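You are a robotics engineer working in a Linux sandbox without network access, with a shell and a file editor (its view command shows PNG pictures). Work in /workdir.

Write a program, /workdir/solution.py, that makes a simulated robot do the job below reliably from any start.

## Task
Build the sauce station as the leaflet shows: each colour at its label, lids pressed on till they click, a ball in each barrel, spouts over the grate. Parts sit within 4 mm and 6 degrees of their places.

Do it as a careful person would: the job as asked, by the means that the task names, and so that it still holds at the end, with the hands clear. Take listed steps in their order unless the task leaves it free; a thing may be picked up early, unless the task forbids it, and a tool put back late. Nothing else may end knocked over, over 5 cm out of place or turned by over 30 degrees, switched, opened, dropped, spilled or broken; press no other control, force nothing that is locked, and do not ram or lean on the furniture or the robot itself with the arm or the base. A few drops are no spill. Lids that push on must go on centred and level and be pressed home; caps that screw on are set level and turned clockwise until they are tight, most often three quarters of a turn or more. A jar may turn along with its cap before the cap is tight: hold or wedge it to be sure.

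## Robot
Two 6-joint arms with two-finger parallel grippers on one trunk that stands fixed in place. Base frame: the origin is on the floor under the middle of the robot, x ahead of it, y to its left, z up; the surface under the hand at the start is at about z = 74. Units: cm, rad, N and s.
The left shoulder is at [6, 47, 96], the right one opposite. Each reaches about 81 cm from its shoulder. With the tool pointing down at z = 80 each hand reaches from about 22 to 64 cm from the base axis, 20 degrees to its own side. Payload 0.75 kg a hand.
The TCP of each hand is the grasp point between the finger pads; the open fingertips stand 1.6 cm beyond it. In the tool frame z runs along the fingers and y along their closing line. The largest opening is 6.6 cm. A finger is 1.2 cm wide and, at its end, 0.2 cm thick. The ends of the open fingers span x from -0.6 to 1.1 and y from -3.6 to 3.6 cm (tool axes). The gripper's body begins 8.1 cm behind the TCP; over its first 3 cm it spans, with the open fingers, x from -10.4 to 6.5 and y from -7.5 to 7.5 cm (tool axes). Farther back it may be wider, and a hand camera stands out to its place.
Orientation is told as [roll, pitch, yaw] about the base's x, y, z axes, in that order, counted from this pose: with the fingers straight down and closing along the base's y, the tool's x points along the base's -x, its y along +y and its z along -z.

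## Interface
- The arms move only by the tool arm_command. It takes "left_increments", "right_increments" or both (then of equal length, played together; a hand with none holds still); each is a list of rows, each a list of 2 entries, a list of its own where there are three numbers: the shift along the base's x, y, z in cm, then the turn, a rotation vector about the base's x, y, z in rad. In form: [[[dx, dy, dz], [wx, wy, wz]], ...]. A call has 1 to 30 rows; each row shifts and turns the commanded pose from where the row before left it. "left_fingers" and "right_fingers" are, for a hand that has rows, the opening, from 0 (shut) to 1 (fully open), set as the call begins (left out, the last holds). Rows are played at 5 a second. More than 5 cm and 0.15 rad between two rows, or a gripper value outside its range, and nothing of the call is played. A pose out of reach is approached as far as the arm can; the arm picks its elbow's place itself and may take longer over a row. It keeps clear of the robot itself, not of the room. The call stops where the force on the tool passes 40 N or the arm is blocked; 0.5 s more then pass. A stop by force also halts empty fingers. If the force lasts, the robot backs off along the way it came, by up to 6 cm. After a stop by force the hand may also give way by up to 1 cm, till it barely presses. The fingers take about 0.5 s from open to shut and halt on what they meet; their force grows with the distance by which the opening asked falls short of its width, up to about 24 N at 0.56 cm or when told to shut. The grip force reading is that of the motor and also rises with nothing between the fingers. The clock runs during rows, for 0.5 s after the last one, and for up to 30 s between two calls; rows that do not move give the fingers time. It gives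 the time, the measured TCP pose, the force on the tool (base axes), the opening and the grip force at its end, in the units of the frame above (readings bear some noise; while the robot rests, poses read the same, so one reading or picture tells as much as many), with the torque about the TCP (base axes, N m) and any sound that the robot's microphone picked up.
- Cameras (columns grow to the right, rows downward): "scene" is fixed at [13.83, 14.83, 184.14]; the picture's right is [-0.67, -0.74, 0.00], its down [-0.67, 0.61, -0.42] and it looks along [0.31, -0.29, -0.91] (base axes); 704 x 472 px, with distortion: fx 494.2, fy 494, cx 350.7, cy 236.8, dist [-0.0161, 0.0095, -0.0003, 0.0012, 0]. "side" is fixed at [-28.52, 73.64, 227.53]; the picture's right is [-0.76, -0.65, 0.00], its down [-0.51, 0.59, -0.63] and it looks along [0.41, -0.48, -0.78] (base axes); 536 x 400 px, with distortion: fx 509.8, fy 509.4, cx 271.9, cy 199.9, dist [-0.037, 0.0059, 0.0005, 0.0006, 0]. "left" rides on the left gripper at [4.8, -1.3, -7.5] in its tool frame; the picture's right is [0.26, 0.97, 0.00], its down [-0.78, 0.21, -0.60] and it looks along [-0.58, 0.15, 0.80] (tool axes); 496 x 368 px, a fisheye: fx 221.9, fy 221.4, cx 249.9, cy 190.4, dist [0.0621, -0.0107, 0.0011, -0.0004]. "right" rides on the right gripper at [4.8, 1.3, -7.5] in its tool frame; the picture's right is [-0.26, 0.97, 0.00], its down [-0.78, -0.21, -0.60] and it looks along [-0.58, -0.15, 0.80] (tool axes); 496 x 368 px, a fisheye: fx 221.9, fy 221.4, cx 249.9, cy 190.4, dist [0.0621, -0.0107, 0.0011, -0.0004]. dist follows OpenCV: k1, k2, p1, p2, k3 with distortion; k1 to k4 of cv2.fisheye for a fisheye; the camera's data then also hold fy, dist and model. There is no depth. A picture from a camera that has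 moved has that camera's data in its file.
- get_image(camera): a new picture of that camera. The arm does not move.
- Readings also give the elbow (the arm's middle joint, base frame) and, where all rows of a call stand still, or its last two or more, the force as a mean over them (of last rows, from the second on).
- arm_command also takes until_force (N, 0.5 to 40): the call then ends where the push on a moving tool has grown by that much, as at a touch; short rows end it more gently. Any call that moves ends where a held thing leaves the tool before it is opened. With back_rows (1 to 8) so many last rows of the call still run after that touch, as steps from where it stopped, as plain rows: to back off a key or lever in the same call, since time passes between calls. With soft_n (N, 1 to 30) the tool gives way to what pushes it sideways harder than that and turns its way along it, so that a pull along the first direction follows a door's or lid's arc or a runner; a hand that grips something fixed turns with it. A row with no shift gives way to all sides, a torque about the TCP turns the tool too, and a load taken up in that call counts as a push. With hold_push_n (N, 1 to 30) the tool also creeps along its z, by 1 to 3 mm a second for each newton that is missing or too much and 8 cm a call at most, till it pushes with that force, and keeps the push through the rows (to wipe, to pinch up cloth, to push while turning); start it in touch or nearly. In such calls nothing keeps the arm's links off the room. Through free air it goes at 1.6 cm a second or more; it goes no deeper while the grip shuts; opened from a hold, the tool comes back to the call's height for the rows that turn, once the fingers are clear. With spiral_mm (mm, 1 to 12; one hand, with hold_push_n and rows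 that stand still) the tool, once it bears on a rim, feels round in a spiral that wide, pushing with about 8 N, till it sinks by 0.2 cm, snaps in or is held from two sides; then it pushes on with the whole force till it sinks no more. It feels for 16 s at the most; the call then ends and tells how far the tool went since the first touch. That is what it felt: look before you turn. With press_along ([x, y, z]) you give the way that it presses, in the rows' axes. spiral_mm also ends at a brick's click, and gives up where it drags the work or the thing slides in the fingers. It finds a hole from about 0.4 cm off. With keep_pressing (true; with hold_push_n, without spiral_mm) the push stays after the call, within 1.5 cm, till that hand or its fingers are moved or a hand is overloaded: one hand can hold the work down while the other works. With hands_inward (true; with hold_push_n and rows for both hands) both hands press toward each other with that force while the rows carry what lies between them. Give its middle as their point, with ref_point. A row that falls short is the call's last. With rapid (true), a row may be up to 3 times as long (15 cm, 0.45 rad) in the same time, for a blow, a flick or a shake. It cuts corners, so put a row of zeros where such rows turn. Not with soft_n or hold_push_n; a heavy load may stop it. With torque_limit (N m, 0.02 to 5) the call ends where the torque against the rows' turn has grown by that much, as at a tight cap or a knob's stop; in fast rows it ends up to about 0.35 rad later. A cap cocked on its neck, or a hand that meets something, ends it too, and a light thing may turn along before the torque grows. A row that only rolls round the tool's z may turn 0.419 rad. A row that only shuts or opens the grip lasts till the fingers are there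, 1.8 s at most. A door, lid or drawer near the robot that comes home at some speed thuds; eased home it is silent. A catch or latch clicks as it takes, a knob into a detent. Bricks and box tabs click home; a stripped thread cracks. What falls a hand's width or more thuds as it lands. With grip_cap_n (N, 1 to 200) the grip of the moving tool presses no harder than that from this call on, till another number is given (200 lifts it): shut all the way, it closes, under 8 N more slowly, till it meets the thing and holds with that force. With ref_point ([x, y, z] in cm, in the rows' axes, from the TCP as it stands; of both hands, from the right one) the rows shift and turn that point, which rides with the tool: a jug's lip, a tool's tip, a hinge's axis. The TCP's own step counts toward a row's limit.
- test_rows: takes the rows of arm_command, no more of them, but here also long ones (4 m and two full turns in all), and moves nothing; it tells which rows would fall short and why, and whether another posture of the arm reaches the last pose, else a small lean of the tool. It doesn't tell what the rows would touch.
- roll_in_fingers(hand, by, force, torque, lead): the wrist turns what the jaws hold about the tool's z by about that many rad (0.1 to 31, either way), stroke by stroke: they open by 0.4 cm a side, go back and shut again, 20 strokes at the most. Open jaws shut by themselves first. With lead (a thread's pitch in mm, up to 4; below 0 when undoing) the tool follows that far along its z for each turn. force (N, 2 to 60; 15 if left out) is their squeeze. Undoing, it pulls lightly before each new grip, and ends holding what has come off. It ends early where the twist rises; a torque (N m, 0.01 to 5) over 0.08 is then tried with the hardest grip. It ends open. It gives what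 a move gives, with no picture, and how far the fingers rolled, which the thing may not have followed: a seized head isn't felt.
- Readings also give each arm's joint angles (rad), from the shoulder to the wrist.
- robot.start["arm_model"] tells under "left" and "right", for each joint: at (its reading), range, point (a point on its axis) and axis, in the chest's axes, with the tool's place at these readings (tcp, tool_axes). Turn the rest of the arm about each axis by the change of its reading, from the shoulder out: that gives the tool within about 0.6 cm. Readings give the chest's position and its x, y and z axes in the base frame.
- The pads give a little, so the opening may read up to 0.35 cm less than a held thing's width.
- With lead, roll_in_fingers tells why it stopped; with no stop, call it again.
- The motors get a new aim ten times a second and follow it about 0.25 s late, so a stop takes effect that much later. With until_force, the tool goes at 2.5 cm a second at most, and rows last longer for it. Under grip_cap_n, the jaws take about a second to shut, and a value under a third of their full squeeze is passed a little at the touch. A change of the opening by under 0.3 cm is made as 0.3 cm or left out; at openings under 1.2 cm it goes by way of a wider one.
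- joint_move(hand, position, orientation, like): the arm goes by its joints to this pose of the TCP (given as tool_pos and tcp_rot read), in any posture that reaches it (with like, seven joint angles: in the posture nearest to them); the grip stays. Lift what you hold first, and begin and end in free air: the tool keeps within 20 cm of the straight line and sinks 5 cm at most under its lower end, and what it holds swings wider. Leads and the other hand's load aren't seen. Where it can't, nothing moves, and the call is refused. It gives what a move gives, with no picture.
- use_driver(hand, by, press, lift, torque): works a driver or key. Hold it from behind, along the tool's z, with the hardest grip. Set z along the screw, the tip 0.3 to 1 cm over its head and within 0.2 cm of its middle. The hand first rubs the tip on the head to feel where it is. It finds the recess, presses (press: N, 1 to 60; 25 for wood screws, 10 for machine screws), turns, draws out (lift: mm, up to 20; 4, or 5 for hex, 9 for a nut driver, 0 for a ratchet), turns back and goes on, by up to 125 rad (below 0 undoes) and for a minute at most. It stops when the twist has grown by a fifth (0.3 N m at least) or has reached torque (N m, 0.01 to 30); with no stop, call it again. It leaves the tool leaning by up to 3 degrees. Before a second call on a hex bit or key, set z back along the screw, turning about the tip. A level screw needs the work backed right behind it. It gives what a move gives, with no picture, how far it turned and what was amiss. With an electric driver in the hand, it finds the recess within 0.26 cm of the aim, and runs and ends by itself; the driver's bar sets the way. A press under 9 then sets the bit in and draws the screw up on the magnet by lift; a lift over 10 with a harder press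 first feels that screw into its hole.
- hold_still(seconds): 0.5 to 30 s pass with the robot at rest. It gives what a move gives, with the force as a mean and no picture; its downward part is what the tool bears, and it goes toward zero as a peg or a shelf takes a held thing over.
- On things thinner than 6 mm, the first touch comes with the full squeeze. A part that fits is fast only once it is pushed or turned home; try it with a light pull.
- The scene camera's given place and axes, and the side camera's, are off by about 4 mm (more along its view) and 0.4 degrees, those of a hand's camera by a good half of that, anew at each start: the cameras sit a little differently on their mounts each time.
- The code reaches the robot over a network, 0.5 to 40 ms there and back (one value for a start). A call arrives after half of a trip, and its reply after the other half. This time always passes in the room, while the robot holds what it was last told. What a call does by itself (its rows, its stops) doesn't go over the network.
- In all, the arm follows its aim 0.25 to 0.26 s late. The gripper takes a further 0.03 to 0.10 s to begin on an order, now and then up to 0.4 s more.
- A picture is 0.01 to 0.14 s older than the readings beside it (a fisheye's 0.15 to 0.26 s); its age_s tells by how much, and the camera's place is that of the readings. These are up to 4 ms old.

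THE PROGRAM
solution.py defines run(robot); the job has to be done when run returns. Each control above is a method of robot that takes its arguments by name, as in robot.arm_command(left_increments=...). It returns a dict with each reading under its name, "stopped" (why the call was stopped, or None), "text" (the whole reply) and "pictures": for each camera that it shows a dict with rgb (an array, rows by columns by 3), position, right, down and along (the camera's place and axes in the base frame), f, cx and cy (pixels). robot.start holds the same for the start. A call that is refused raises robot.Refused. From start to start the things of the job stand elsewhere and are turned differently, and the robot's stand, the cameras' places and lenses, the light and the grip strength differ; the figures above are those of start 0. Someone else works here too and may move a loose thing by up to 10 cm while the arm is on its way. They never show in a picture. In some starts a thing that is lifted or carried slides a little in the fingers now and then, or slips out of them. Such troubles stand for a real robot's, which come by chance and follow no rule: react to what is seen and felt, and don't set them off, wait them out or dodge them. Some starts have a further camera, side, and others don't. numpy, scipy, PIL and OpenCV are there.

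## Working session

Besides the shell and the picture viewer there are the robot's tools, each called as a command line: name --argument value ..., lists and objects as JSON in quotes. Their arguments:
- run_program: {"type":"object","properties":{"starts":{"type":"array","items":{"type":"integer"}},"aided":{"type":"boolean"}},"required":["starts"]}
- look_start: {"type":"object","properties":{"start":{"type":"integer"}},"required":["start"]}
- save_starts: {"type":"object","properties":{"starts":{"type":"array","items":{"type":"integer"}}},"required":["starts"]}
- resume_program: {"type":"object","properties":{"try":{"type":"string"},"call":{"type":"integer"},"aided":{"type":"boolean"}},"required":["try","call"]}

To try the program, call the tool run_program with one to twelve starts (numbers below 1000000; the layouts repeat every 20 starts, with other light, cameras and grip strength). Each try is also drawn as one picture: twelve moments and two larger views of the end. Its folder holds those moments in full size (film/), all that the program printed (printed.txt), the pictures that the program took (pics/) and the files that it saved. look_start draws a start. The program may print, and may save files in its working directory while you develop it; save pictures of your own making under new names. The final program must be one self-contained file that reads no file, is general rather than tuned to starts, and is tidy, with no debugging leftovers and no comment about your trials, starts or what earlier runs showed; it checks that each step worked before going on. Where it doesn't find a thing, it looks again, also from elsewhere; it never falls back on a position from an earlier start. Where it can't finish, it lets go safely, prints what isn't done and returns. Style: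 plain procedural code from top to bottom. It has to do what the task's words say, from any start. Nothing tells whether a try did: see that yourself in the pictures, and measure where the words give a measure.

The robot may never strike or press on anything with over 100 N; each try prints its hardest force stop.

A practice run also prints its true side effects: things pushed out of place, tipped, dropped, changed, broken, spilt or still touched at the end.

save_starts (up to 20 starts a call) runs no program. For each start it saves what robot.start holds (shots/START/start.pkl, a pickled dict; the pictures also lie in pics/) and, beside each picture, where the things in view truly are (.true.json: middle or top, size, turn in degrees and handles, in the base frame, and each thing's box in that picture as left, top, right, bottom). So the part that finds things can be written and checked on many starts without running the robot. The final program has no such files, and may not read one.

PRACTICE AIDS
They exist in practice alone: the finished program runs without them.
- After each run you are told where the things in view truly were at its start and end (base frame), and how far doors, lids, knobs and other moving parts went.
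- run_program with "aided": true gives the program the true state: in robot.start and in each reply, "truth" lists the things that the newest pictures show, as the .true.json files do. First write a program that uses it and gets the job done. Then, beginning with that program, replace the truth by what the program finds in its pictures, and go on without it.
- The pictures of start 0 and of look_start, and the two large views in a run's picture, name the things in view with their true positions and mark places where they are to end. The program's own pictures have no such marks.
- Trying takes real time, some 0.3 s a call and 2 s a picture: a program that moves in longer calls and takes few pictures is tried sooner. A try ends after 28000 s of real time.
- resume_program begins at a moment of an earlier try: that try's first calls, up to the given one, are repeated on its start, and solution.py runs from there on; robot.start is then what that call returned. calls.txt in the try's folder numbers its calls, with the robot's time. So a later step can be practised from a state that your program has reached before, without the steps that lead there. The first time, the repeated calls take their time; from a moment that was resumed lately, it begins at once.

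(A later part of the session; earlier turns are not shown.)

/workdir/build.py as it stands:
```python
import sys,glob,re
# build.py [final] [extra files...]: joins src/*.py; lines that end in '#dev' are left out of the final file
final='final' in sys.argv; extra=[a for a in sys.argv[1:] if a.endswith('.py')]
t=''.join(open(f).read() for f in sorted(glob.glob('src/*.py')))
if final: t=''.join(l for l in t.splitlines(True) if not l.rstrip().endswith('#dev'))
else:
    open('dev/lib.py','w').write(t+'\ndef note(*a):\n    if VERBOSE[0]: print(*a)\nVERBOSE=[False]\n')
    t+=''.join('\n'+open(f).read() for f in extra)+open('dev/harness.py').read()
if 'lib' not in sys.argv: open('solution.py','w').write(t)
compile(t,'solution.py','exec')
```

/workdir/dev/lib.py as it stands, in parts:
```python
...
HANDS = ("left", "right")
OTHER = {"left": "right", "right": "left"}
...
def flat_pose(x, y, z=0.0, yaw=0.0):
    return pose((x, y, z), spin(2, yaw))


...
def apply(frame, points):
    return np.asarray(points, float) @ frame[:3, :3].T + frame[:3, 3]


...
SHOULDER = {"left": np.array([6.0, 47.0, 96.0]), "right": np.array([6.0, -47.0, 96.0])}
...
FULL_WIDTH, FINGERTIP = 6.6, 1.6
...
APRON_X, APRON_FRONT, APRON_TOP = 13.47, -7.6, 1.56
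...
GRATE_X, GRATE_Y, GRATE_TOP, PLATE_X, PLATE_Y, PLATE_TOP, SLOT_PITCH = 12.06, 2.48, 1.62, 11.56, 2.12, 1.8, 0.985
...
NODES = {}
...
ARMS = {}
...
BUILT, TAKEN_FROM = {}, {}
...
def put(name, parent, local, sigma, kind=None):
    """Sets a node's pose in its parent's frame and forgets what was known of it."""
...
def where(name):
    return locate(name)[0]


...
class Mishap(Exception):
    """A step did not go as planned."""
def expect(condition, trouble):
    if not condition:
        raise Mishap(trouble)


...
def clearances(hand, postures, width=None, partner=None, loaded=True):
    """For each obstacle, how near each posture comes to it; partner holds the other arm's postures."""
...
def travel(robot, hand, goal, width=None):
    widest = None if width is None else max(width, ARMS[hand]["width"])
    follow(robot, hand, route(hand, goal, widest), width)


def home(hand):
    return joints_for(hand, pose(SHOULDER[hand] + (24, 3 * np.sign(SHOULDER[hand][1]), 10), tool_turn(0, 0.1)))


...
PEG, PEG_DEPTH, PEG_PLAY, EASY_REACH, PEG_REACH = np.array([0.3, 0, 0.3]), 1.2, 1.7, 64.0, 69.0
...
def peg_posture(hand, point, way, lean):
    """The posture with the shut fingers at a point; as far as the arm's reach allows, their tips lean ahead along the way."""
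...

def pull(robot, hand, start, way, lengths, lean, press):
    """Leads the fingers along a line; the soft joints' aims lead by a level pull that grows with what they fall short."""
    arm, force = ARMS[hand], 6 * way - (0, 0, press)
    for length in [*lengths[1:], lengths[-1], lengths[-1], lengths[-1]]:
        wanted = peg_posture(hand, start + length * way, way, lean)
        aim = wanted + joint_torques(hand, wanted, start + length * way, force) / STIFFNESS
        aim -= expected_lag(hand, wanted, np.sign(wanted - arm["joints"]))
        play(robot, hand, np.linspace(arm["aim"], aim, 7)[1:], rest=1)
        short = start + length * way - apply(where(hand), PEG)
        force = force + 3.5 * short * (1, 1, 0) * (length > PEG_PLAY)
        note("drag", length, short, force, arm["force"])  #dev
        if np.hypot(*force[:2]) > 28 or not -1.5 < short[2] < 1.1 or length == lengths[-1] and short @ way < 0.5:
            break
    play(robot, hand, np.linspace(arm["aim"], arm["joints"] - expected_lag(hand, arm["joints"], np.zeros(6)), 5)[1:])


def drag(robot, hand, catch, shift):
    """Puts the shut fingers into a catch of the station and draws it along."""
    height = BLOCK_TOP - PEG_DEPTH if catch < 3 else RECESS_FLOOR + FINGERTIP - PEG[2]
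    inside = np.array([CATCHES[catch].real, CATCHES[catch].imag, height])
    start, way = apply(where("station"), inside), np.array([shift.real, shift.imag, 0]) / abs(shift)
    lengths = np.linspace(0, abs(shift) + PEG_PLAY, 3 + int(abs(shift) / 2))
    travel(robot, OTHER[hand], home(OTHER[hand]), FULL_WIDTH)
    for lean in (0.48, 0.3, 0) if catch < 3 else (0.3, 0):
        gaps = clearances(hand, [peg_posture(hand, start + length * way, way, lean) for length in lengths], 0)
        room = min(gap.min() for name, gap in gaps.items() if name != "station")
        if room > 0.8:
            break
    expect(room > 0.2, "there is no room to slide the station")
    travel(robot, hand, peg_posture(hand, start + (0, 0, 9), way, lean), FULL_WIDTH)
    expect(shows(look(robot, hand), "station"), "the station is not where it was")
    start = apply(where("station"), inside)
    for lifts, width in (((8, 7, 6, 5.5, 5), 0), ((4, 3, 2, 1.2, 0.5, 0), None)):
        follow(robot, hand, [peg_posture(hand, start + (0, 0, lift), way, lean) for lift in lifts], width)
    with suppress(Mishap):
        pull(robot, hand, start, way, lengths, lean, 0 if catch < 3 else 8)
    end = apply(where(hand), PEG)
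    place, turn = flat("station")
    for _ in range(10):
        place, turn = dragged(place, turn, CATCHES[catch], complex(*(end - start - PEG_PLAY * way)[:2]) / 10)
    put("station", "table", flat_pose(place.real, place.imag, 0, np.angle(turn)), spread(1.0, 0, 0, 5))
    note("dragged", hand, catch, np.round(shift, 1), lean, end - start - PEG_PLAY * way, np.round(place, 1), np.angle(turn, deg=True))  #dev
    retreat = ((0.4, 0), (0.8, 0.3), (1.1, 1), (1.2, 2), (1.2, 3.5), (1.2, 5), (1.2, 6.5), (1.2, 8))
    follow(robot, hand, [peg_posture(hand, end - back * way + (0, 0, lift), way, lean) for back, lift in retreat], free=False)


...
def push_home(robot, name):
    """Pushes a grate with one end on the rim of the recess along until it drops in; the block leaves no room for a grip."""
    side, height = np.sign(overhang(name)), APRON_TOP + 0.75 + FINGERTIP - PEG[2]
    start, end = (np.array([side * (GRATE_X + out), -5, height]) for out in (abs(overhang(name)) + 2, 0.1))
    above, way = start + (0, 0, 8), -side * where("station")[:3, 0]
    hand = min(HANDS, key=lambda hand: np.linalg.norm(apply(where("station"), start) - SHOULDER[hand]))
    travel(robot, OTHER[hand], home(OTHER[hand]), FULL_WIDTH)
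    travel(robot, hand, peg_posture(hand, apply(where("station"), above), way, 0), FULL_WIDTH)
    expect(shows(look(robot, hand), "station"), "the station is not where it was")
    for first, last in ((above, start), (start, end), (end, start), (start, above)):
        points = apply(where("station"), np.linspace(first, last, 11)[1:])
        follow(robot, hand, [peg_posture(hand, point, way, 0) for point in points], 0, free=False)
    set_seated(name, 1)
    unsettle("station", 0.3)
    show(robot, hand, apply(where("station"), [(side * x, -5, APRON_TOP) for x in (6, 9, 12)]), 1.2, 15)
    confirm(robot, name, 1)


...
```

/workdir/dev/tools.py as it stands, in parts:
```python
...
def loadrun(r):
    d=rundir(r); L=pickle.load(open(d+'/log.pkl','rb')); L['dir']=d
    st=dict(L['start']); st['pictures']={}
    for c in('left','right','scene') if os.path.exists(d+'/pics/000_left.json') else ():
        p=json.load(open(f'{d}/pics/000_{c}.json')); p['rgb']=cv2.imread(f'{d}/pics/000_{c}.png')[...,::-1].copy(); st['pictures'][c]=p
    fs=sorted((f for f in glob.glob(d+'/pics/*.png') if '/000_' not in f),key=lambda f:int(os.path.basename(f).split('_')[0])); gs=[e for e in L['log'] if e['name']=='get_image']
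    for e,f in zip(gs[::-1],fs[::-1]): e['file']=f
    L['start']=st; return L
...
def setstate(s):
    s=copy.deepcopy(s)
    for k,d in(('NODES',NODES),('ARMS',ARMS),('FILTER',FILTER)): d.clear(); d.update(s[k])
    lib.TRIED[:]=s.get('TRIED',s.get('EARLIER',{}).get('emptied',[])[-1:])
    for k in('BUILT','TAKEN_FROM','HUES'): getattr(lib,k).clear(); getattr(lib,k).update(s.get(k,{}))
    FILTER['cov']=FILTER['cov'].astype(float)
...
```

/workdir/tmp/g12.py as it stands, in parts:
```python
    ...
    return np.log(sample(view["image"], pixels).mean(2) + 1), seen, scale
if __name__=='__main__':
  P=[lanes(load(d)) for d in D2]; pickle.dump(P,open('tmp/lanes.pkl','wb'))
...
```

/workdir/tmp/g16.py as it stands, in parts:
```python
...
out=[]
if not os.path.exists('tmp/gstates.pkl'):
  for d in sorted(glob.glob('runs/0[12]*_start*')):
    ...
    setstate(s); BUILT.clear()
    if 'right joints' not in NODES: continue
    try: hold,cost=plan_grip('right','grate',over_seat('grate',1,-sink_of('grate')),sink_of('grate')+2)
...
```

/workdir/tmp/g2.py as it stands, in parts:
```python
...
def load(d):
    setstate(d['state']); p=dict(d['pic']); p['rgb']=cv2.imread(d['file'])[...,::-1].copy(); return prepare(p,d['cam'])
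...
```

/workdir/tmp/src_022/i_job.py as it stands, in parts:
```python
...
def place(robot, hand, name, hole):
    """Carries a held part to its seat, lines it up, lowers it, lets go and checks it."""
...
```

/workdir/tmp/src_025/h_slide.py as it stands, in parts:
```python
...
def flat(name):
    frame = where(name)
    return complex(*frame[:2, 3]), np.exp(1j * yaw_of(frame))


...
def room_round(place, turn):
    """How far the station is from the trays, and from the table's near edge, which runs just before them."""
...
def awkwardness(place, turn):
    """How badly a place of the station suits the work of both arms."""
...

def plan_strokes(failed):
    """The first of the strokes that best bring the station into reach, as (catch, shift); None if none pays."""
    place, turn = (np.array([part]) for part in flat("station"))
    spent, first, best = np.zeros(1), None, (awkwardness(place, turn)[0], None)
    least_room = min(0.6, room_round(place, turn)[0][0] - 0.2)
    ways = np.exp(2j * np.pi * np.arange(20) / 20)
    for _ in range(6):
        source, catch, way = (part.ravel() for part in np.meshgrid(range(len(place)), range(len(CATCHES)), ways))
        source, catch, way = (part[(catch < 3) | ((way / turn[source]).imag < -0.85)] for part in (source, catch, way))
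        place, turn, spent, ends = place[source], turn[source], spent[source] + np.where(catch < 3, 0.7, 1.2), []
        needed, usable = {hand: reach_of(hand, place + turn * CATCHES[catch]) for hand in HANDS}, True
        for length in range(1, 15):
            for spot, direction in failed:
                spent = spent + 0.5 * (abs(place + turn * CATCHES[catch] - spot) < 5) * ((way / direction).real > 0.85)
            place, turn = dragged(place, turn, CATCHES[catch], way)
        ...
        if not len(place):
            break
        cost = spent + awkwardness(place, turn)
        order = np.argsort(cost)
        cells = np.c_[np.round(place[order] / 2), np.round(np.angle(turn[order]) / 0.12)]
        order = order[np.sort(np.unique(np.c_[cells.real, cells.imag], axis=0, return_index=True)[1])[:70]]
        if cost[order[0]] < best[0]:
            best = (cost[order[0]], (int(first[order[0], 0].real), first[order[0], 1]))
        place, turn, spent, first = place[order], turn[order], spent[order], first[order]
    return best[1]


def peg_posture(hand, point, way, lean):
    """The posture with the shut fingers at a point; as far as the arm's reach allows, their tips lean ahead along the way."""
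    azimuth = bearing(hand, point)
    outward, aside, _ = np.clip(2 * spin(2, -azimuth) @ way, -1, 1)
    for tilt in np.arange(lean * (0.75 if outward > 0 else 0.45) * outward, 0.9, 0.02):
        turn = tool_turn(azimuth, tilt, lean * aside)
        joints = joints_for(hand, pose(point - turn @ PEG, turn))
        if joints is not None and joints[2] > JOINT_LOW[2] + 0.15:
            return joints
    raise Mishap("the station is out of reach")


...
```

```bash
cd /workdir && cat > tmp/e4.py <<'EOF'
import sys; sys.path.insert(0,'dev'); from ed import *
sub('h_slide','''    for lean in (0.48, 0.3, 0) if catch < 3 else (0.3, 0):
        gaps = clearances(hand, [peg_posture(hand, start + length * way, way, lean) for length in lengths], 0)
        room = min(gap.min() for name, gap in gaps.items() if name != "station")
        if room > 0.8:
            break
    expect(room > 0.2, "there is no room to slide the station")
''','''    lean = choose_lean(hand, start + np.outer(lengths, way), way, (0.48, 0.3, 0) if catch < 3 else (0.3, 0), "station")
''')
sub('h_slide','''def pull(robot, hand, start,''','''def choose_lean(hand, points, way, leans, pushed):
    """The first of these leans at which the shut fingers pass the points with the hand clear of all but what it pushes."""
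    for lean in leans:
        gaps = clearances(hand, [peg_posture(hand, point, way, lean) for point in points], 0)
        room = min(gap.min() for name, gap in gaps.items() if name not in ("station", pushed))
        if room > (0.2 if lean == leans[-1] else 0.8):
            return lean
    raise Mishap(f"there is no room to slide the {pushed}")


def pull(robot, hand, start,''')
sub('i_job','''    travel(robot, hand, peg_posture(hand, apply(where("station"), above), way, 0), FULL_WIDTH)
''','''    lean = choose_lean(hand, apply(where("station"), [start, end]), way, (0, -0.25, -0.45), name)
    travel(robot, hand, peg_posture(hand, apply(where("station"), above), way, lean), FULL_WIDTH)
''')
sub('i_job','peg_posture(hand, point, way, 0) for point in points], 0, free=False)','peg_posture(hand, point, way, lean) for point in points], 0, free=False)')
EOF
python tmp/e4.py; python build.py lib; cat > tmp/g17.py <<'EOF'
import sys; sys.path.insert(0,'dev')
from tools import *
out=pickle.load(open('tmp/gstates.pkl','rb'))
for d,s in out:
    setstate(s); BUILT.clear()
    if 'right joints' not in NODES: continue
    o=[]
    for al in(-.8,.8,-3,3):
        side=np.sign(al); put('grate','station',flat_pose(al,-4.5,1.3),np.zeros(6)); height=APRON_TOP + 0.75 + FINGERTIP - PEG[2]
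        start, end = (np.array([side * (GRATE_X + out), -5, height]) for out in (abs(al) + 2, 0.1)); way=-side*where('station')[:3,0]
        hand = min(HANDS, key=lambda hand: np.linalg.norm(apply(where("station"), start) - SHOULDER[hand])); ARMS[OTHER[hand]]['joints']=home(OTHER[hand])
        try: o.append(f"{hand[0]}{choose_lean(hand, apply(where('station'), [start, end]), way, (0, -0.25, -0.45), 'grate')}")
        except Mishap as m: o.append(str(m)[-12:])
    print(d[-3:],*o,end=' | ')
EOF
./py tmp/g17.py
```

```text
t60 l0 r0 l0 r0 | t67 l0 r0 l0 r0 | t74 r0 r0 r0 r-0.25 | t78 r0 r0 r0 r0 | t81 l0 r-0.25 l0 r-0.45 | t82 l0 r0 l0 r0 | t83 r0 r0 r0 r0 | t89 r0 r0 r0 r-0.25 | t95 l0 r0 l0 r-0.25 | t99 r0 r0 r0 r0 | 102 l0 r0 l0 r0 | 103 r0 r0 r0 r0 | 107 l0 r0 l0 r0 | 109 r0 r0 r0 r0 | 113 r0 r-0.25 r0 r-0.45 | 115 l0 r-0.25 l0 r-0.25 | 142 l0 r0 l0 r0 | 147 l0 r0 l0 r0 | 153 r0 r0 r0 r-0.25 | 159 r0 r0 r0 r0 | 165 l0 r0 l0 r0 | 170 l0 r0 l0 r-0.25 | 141 l0 r-0.25 l0 r-0.25 | 143 r0 r0 r0 r0 | 146 l0 r0 l0 r0 | 148 l0 r0 l0 r0 | 151 l0 r0 l0 r-0.25 | 156 l0 r0 l0 r0 | 161 l0 r-0.25 l0 r-0.25 | 163 r0 r0 r0 r0 | 166 l0 r0 l0 r0 | 171 l0 r0 l0 r-0.25 | 172 l0 r-0.25 l0 r-0.25 | 174 r0 r0 r0 r0 | 177 r0 r0 r0 r0 | 178 r0 r0 r0 r0 | 182 l0 r0 l0 r0 | 184 r0 r0 r0 r0 | 160 l0 r0 l0 r0 | 162 l0 r0 l0 r0 | 164 r0 r0 r0 r0 | 167 r0 r0 r0 r0 | 168 l0 r0 l0 r-0.25 | 169 r0 r0 r0 r-0.25 | 173 r0 r-0.25 r0 r-0.45 | 175 l0 r0 l0 r-0.25 | 200 l0 r0 l0 r0 | 201 l0 r-0.25 l0 r-0.45 | 203 r0 r0 r0 r0 | 205 l0 r-0.45 l0 de the grate | 206 l0 r0 l0 r0 | 210 l0 r-0.25 l0 r-0.25 | 211 l0 r0 l0 r-0.25 | 212 l0 r-0.25 l0 r-0.25 | 214 r0 r0 r0 r0 | 216 l0 r0 l0 r-0.25 | 217 r0 r0 r0 r-0.25 | 219 l0 r0 l0 r-0.25 | 223 r0 r0 r0 r0 | 225 l0 r0 l0 r0 | 242 l-0.25 r0 l-0.45 r0 | 
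```

```bash
cd /workdir && ls runs/025_start242/ && ls runs/025_start242/pics | tail -50 | tr '\n' ' '; cat tmp/sh1.py; cat runs/025_start242/printed.txt
```

```text
calls.txt
film
film.png
pics
printed.txt
solution.py
939_left.json 939_left.png 943_left.json 943_left.png 944_right.json 944_right.png 948_right.json 948_right.png 950_right.json 950_right.png 954_right.json 954_right.png 956_left.json 956_left.png 959_left.json 959_left.png 960_right.json 960_right.png 966_left.json 966_left.png 967_right.json 967_right.png 970_left.json 970_left.png 971_right.json 971_right.png 973_left.json 973_left.png 975_left.json 975_left.png 979_left.json 979_left.png 980_right.json 980_right.png 984_right.json 984_right.png 986_right.json 986_right.png 990_right.json 990_right.png 992_left.json 992_left.png 995_left.json 995_left.png 996_right.json 996_right.png 998_left.json 998_left.png 999_right.json 999_right.png import sys,cv2,numpy as np
d=sys.argv[1]; ims=[]
for n in sys.argv[3:]:
    im=cv2.imread(f'{d}/pics/{n}.png'); im=(255*(im/255.)**.75).astype(np.uint8)
    if 'scene' not in n: im=im[::-1,::-1].copy()
    im=cv2.resize(im,(496,368)); cv2.putText(im,n,(4,16),0,.55,(0,255,255),1); ims.append(im)
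c=int(sys.argv[2])
while len(ims)%c: ims.append(np.zeros_like(ims[0]))
cv2.imwrite('tmp/a.png',np.vstack([np.hstack(ims[i:i+c]) for i in range(0,len(ims),c)]))
The sauce station is built.
```

```bash
cd /workdir && ls runs/025_start242/pics/*.png | sed 's/.*\///;s/.png//' | sort -n | tail -60 | tr '\n' ' '; N=$(ls runs/025_start242/pics/*.png | sed 's/.*\///;s/.png//' | sort -n | tail -12 | tr '\n' ' '); ./py tmp/sh1.py runs/025_start242 4 $N; tail -30 runs/025_start242/calls.txt | cut -c1-150
```

```text
882_right 887_right 889_right 894_right 896_left 898_left 899_right 905_left 906_right 908_left 910_left 914_left 915_right 921_right 923_right 927_right 929_left 931_left 932_right 934_left 935_right 937_left 939_left 943_left 944_right 948_right 950_right 954_right 956_left 959_left 960_right 966_left 967_right 970_left 971_right 973_left 975_left 979_left 980_right 984_right 986_right 990_right 992_left 995_left 996_right 998_left 999_right 1001_left 1003_left 1007_left 1008_right 1012_right 1013_left 1014_right 1017_right 1018_left 1019_right 1022_right 1023_left 1024_right 945 1715.5 s arm_command
946 1715.5 s get_image
947 1718.2 s arm_command
948 1718.2 s get_image
949 1720.2 s arm_command
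950 1722.1 s arm_command
951 1723.6 s arm_command
952 1723.6 s get_image
953 1724.1 s get_image
954 1731.1 s arm_command
955 1733.4 s arm_command
956 1738.3 s arm_command
957 1738.3 s get_image
958 1738.7 s get_image
959 1738.9 s get_image
960 1740.4 s arm_command
961 1742.5 s arm_command
962 1742.5 s get_image
963 1742.9 s get_image
964 1743.1 s get_image
965 1744.7 s arm_command
966 1748.7 s arm_command
967 1748.7 s get_image
968 1749.1 s get_image
969 1749.3 s get_image
970 1750.8 s arm_command
971 1757.4 s arm_command
972 1758.1 s arm_command
973 1759.3 s arm_command
974 1760.4 s arm_command
```

View /workdir/tmp/a.png

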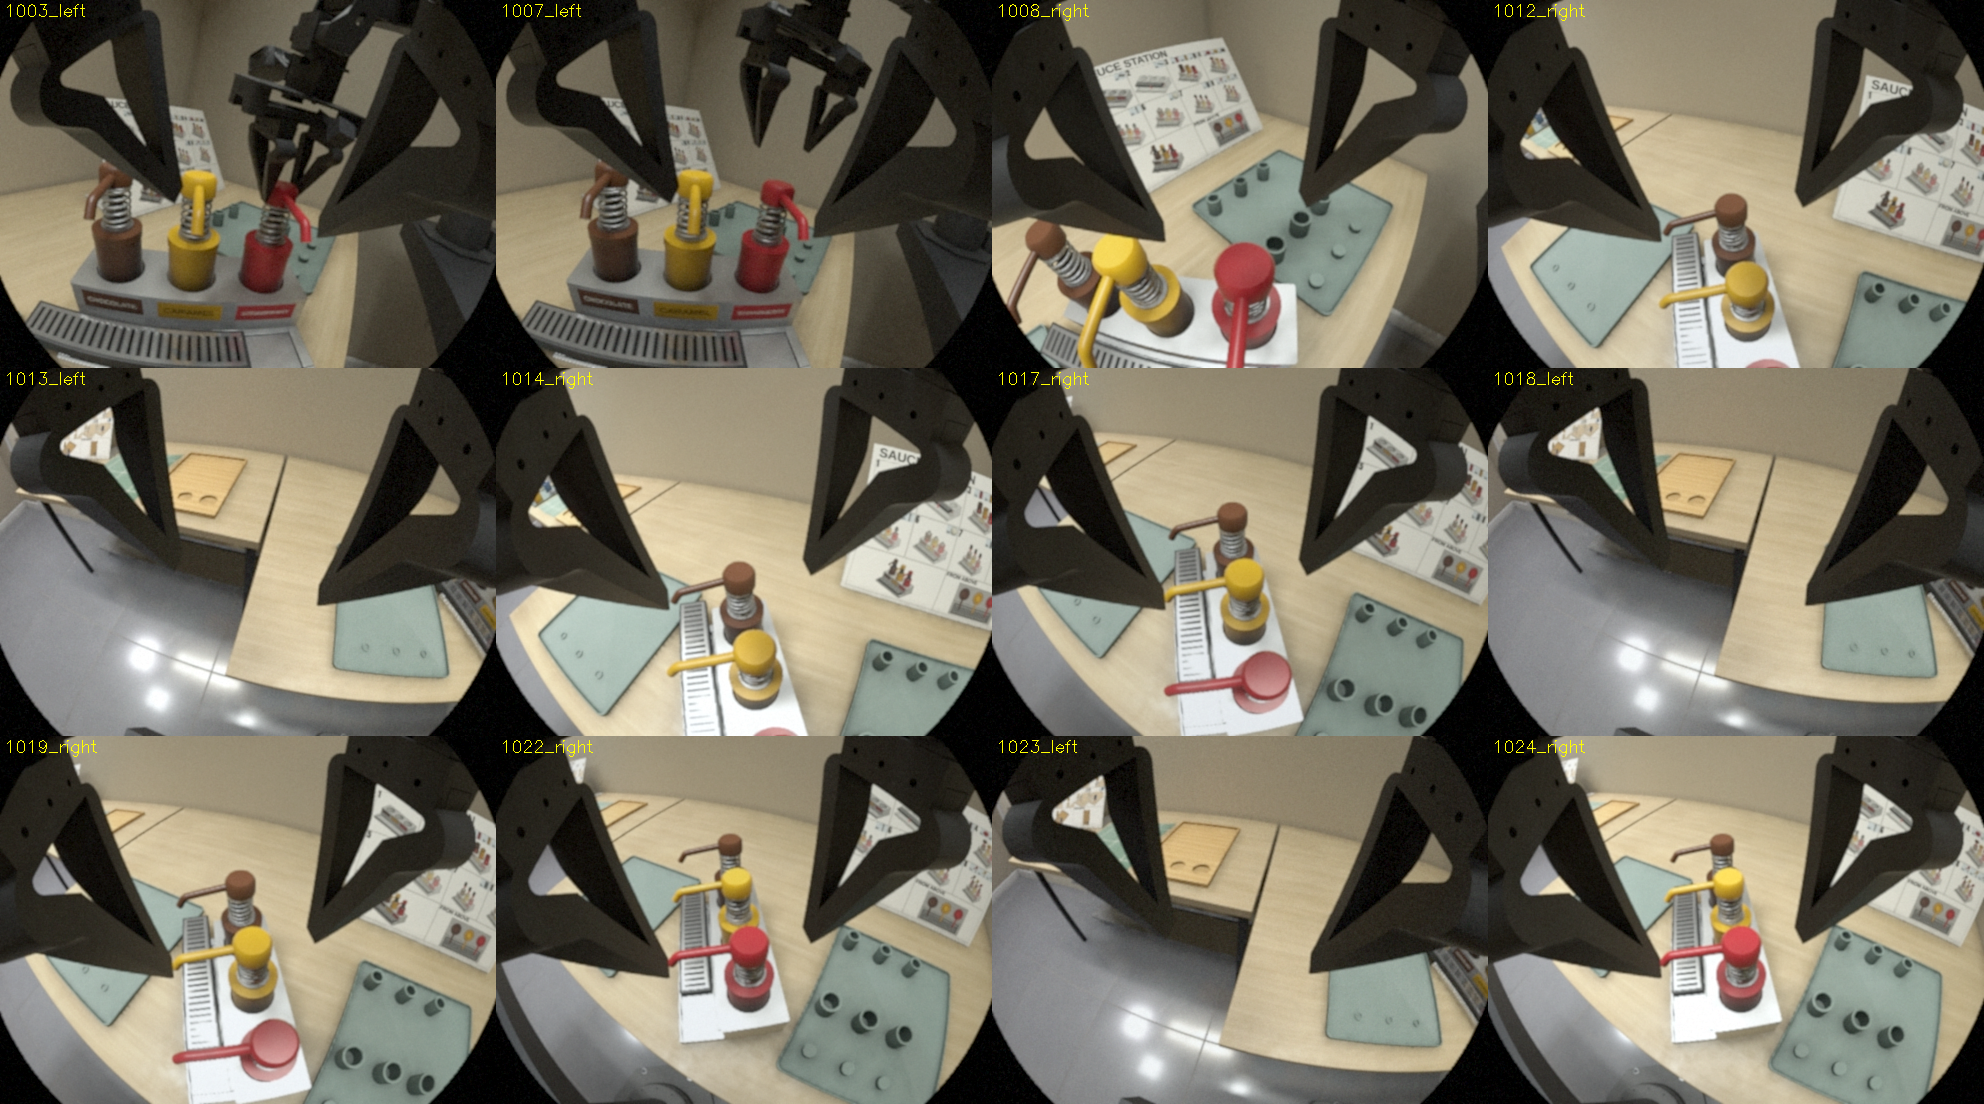

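```bash
cd /workdir && grep -E "dragged|station|slid|failed|MISHAP|STOPPED" runs/026_start242/notes.txt | cut -c1-170 | head -40; echo; grep -E "dragged|station|slid|failed|MISHAP|STOPPED" runs/027_start242/notes.txt | cut -c1-170 | head -50; grep -h slid runs/02[0-47]*/notes.txt | awk '{printf "%s ", $3}'
```

```text
[6] search station scene camera [0.88 0.88 0.88 0.88] [54.36 -8.1  74.  ]
[20] station 0.68 (53.7-8.3j) -150.16
[30] dragged right 2 (-2.9-0.9j) 0.48 [-2.66 -0.86  0.27] (51.2-9.5j) -152.42
[33] station 0.7 (51.4-9.2j) -153.4
[46] dragged right 0 (-4+2.9j) 0.48 [-3.42  2.53  1.03] (48.4-8.1j) -144.12
[49] station 0.56 (48.7-8j) -143.29
[49] slid 17.97
[55] MISHAP grate the grate is out of reach
[62] MISHAP grate the grate is out of reach
[69] MISHAP grate the grate is out of reach
[76] MISHAP grate the grate is out of reach
[83] MISHAP grate the grate is out of reach

[6] search station scene camera [0.88 0.88 0.88 0.88] [54.36 -8.1  74.  ]
[20] station 0.67 (53.8-8.3j) -150.09
[30] dragged right 2 (-2.9-0.9j) 0.48 [-2.54 -0.72  0.33] (51.4-9.3j) -152.38
[33] station 0.69 (51.4-9.2j) -153.14
[46] dragged right 0 (-4+2.9j) 0.48 [-4.78  3.84  1.01] (47.3-7.5j) -139.31
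[49] station 0.52 (47.2-7.1j) -137.09
[60] dragged right 2 (6.7-2.2j) 0.48 [ 6.55 -2.43 -0.4 ] (51.1-8.6j) -119.6
[63] station 0.72 (51.1-8.9j) -119.23
[80] dragged left 3 (-14+0j) 0 [-13.88   0.2    0.24] (42.5-7.1j) -87.09
[83] station 0.72 (42.8-7.6j) -87.6
[97] dragged right 2 (-1.6+1.2j) 0.48 [-1.39  0.72  0.  ] (41.7-6.6j) -90.97
[100] station 0.72 (41.8-7j) -91.08
[111] dragged right 1 (-1.9+0.6j) 0.48 [-1.93  0.56  0.07] (39.8-6.5j) -90.77
[114] station 0.73 (40-6.7j) -91.09
[114] slid 4.79
[150] MISHAP grate the grate does not sit right
0.29 0.87 5.42 0.12 0.44 0.06 0.49 0. 4.74 1.54 2.79 4.28 0.99 0.01 0.12 0.15 0.12 0.21 2.58 0.22 0.43 9.78 4.28 0.03 0.32 0.3 0. 0.25 0.1 3.09 0.36 8.3 0.26 0.9 0.33 0.01 1.04 4.79 
```

```bash
cd /workdir && cat > tmp/s1.py <<'EOF'
import sys; sys.path.insert(0,'dev')
from tools import *
import inspect as I_
src=open('src/h_slide.py').read(); a=src.index('def plan_strokes'); b=src.index('def peg_posture'); body=src[a:b]
def variant(*subs):
    t=body.replace('return best[1]','return best')
    for x,y in subs: assert x in t,x; t=t.replace(x,y)
    ns=dict(vars(lib)); exec(t,ns); return ns['plan_strokes']
if __name__=='__main__':
  L=loadrun('runs/026_start242'); e=[e for e in L['log'] if e['name']=='get_image' and e['call']>49][0]; setstate(e['state'])
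  p,t=(np.array([x]) for x in flat('station')); print(p,np.angle(t,deg=True),room_round(p,t),awkwardness(p,t))
  dbg=('        place, turn, spent, first = place[order]','        print(len(cost),[(np.round(place[o],0),round(np.angle(turn[o],deg=True)),round(cost[o],1)) for o in order[[0,1,2,-1]]])\n        place, turn, spent, first = place[order]')
  for subs in ([dbg],[('[:70]','[:200]')],[('[:70]','[:500]')],[('range(6)','range(9)')],[('min(0.6,','min(0.0,')],[('min(0.6,','min(-0.5,')]):
    t0=time.time(); print(subs if subs[0]!=dbg else '',variant(*subs)([]),round(time.time()-t0,1))
EOF
./py tmp/s1.py 2>&1 | sed 's/np.complex128//g;s/np.float64//g'
```

```text
[48.72-8.03j] [-143.29] (array([1.62]), array([-0.4])) [17.97]
69 [((47-8j), -139, (18.2)), ((47-7j), -144, (18.9)), ((46-8j), -138, (19.3)), ((57-14j), -176, (51.7))]
2778 [((48-8j), -139, (18.2)), ((48-7j), -141, (18.7)), ((47-8j), -131, (19.0)), ((53-7j), -146, (31.6))]
7081 [((48-8j), -139, (19.0)), ((48-7j), -141, (19.0)), ((47-8j), -132, (19.5)), ((46-3j), -175, (28.3))]
6758 [((48-7j), -141, (19.7)), ((48-8j), -139, (19.7)), ((48-8j), -133, (19.9)), ((45-1j), -177, (29.0))]
6582 [((48-8j), -139, (20.5)), ((48-7j), -141, (20.5)), ((49-7j), -141, (21.1)), ((53-7j), -139, (29.7))]
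6389 [((48-7j), -141, (21.2)), ((48-8j), -139, (21.3)), ((47-8j), -135, (21.8)), ((47-9j), -155, (30.3))]
 ((17.9727359139329), None) 0.6
[('[:70]', '[:200]')] ((17.9727359139329), None) 1.1
[('[:70]', '[:500]')] ((17.9727359139329), None) 2.9
[('range(6)', 'range(9)')] ((17.9727359139329), None) 0.5
[('min(0.6,', 'min(0.0,')] ((9.157840717161768), (2, (1.1755705045849474-1.618033988749894j))) 0.4
[('min(0.6,', 'min(-0.5,')] ((8.447044945242855), (2, (1.1755705045849474-1.618033988749894j))) 0.4
```

```bash
cd /workdir && cat > tmp/s2.py <<'EOF'
import sys; sys.path.insert(0,'tmp')
from s1 import *
out=pickle.load(open('tmp/gstates.pkl','rb'))
for d,s in out:
    setstate(s); BUILT.clear()
    if 'right joints' not in NODES: continue
    p,t=(np.array([x]) for x in flat('station')); a=awkwardness(p,t)[0]
    if a>2.5: print(d[5:],np.round(p,1),np.round(np.angle(t,deg=True)),np.round(room_round(p,t),1).ravel(),round(a,1),[round(variant(('min(0.6,',f'min({r},'))([])[0],1) for r in(.6,0,-.3,-.6)])
EOF
./py tmp/s2.py 2>&1 | sed 's/np.complex128//g;s/np.float64//g'
```

```text
010_start60 [39.8-6.9j] [-89.] [1.4 0.6] 3.5 [(3.5), (3.1), (3.1), (3.1)]
011_start82 [41.7-6.4j] [-91.] [0.8 0.6] 4.6 [(4.6), (4.6), (4.3), (4.3)]
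011_start95 [45.5-4.8j] [-102.] [1.7 4.4] 7.7 [(2.0), (1.8), (1.8), (1.8)]
013_start102 [41.2-6.7j] [-91.] [0.9 0.2] 4.5 [(4.5), (4.5), (4.5), (4.2)]
018_start142 [41.-7.5j] [-90.] [ 1.7 -0. ] 5.4 [(5.4), (4.6), (4.2), (4.2)]
018_start165 [46.6-2.8j] [-87.] [ 2.4 -3.2] 9.1 [(9.1), (9.1), (9.1), (9.1)]
019_start146 [42.3-7.j] [-89.] [ 1.2 -0.3] 5.7 [(5.7), (5.7), (5.1), (4.8)]
020_start166 [42.7-7.4j] [-89.] [1.7 0.8] 7.2 [(5.4), (4.5), (4.5), (4.5)]
021_start182 [41.4-7.5j] [-89.] [1.5 0.1] 5.6 [(5.3), (4.5), (4.5), (4.3)]
022_start160 [39.5-6.2j] [-89.] [0.8 0.5] 2.8 [(2.8), (2.8), (2.8), (2.8)]
022_start162 [42.-6.6j] [-88.] [0.5 0.7] 4.7 [(4.7), (4.7), (4.7), (4.6)]
023_start200 [39.4-6.2j] [-88.] [ 0.8 -0.1] 2.6 [(2.6), (2.6), (2.6), (2.6)]
023_start205 [49.5-4.8j] [-86.] [ 0.7 -1.1] 15.8 [(10.4), (10.4), (10.4), (10.4)]
023_start206 [41.6-6.6j] [-88.] [ 1.4 -0.5] 4.5 [(4.5), (4.5), (4.5), (4.2)]
023_start219 [47.5-1.7j] [-30.] [ 1.7 -1.3] 3.1 [(3.1), (3.1), (3.1), (3.1)]
024_start225 [46.5-2.2j] [-90.] [ 2.5 -2.5] 8.3 [(8.3), (8.3), (8.3), (8.3)]
026_start242 [48.7-8.2j] [-143.] [ 1.6 -0.3] 18.0 [(9.2), (8.4), (8.4), (7.9)]
```

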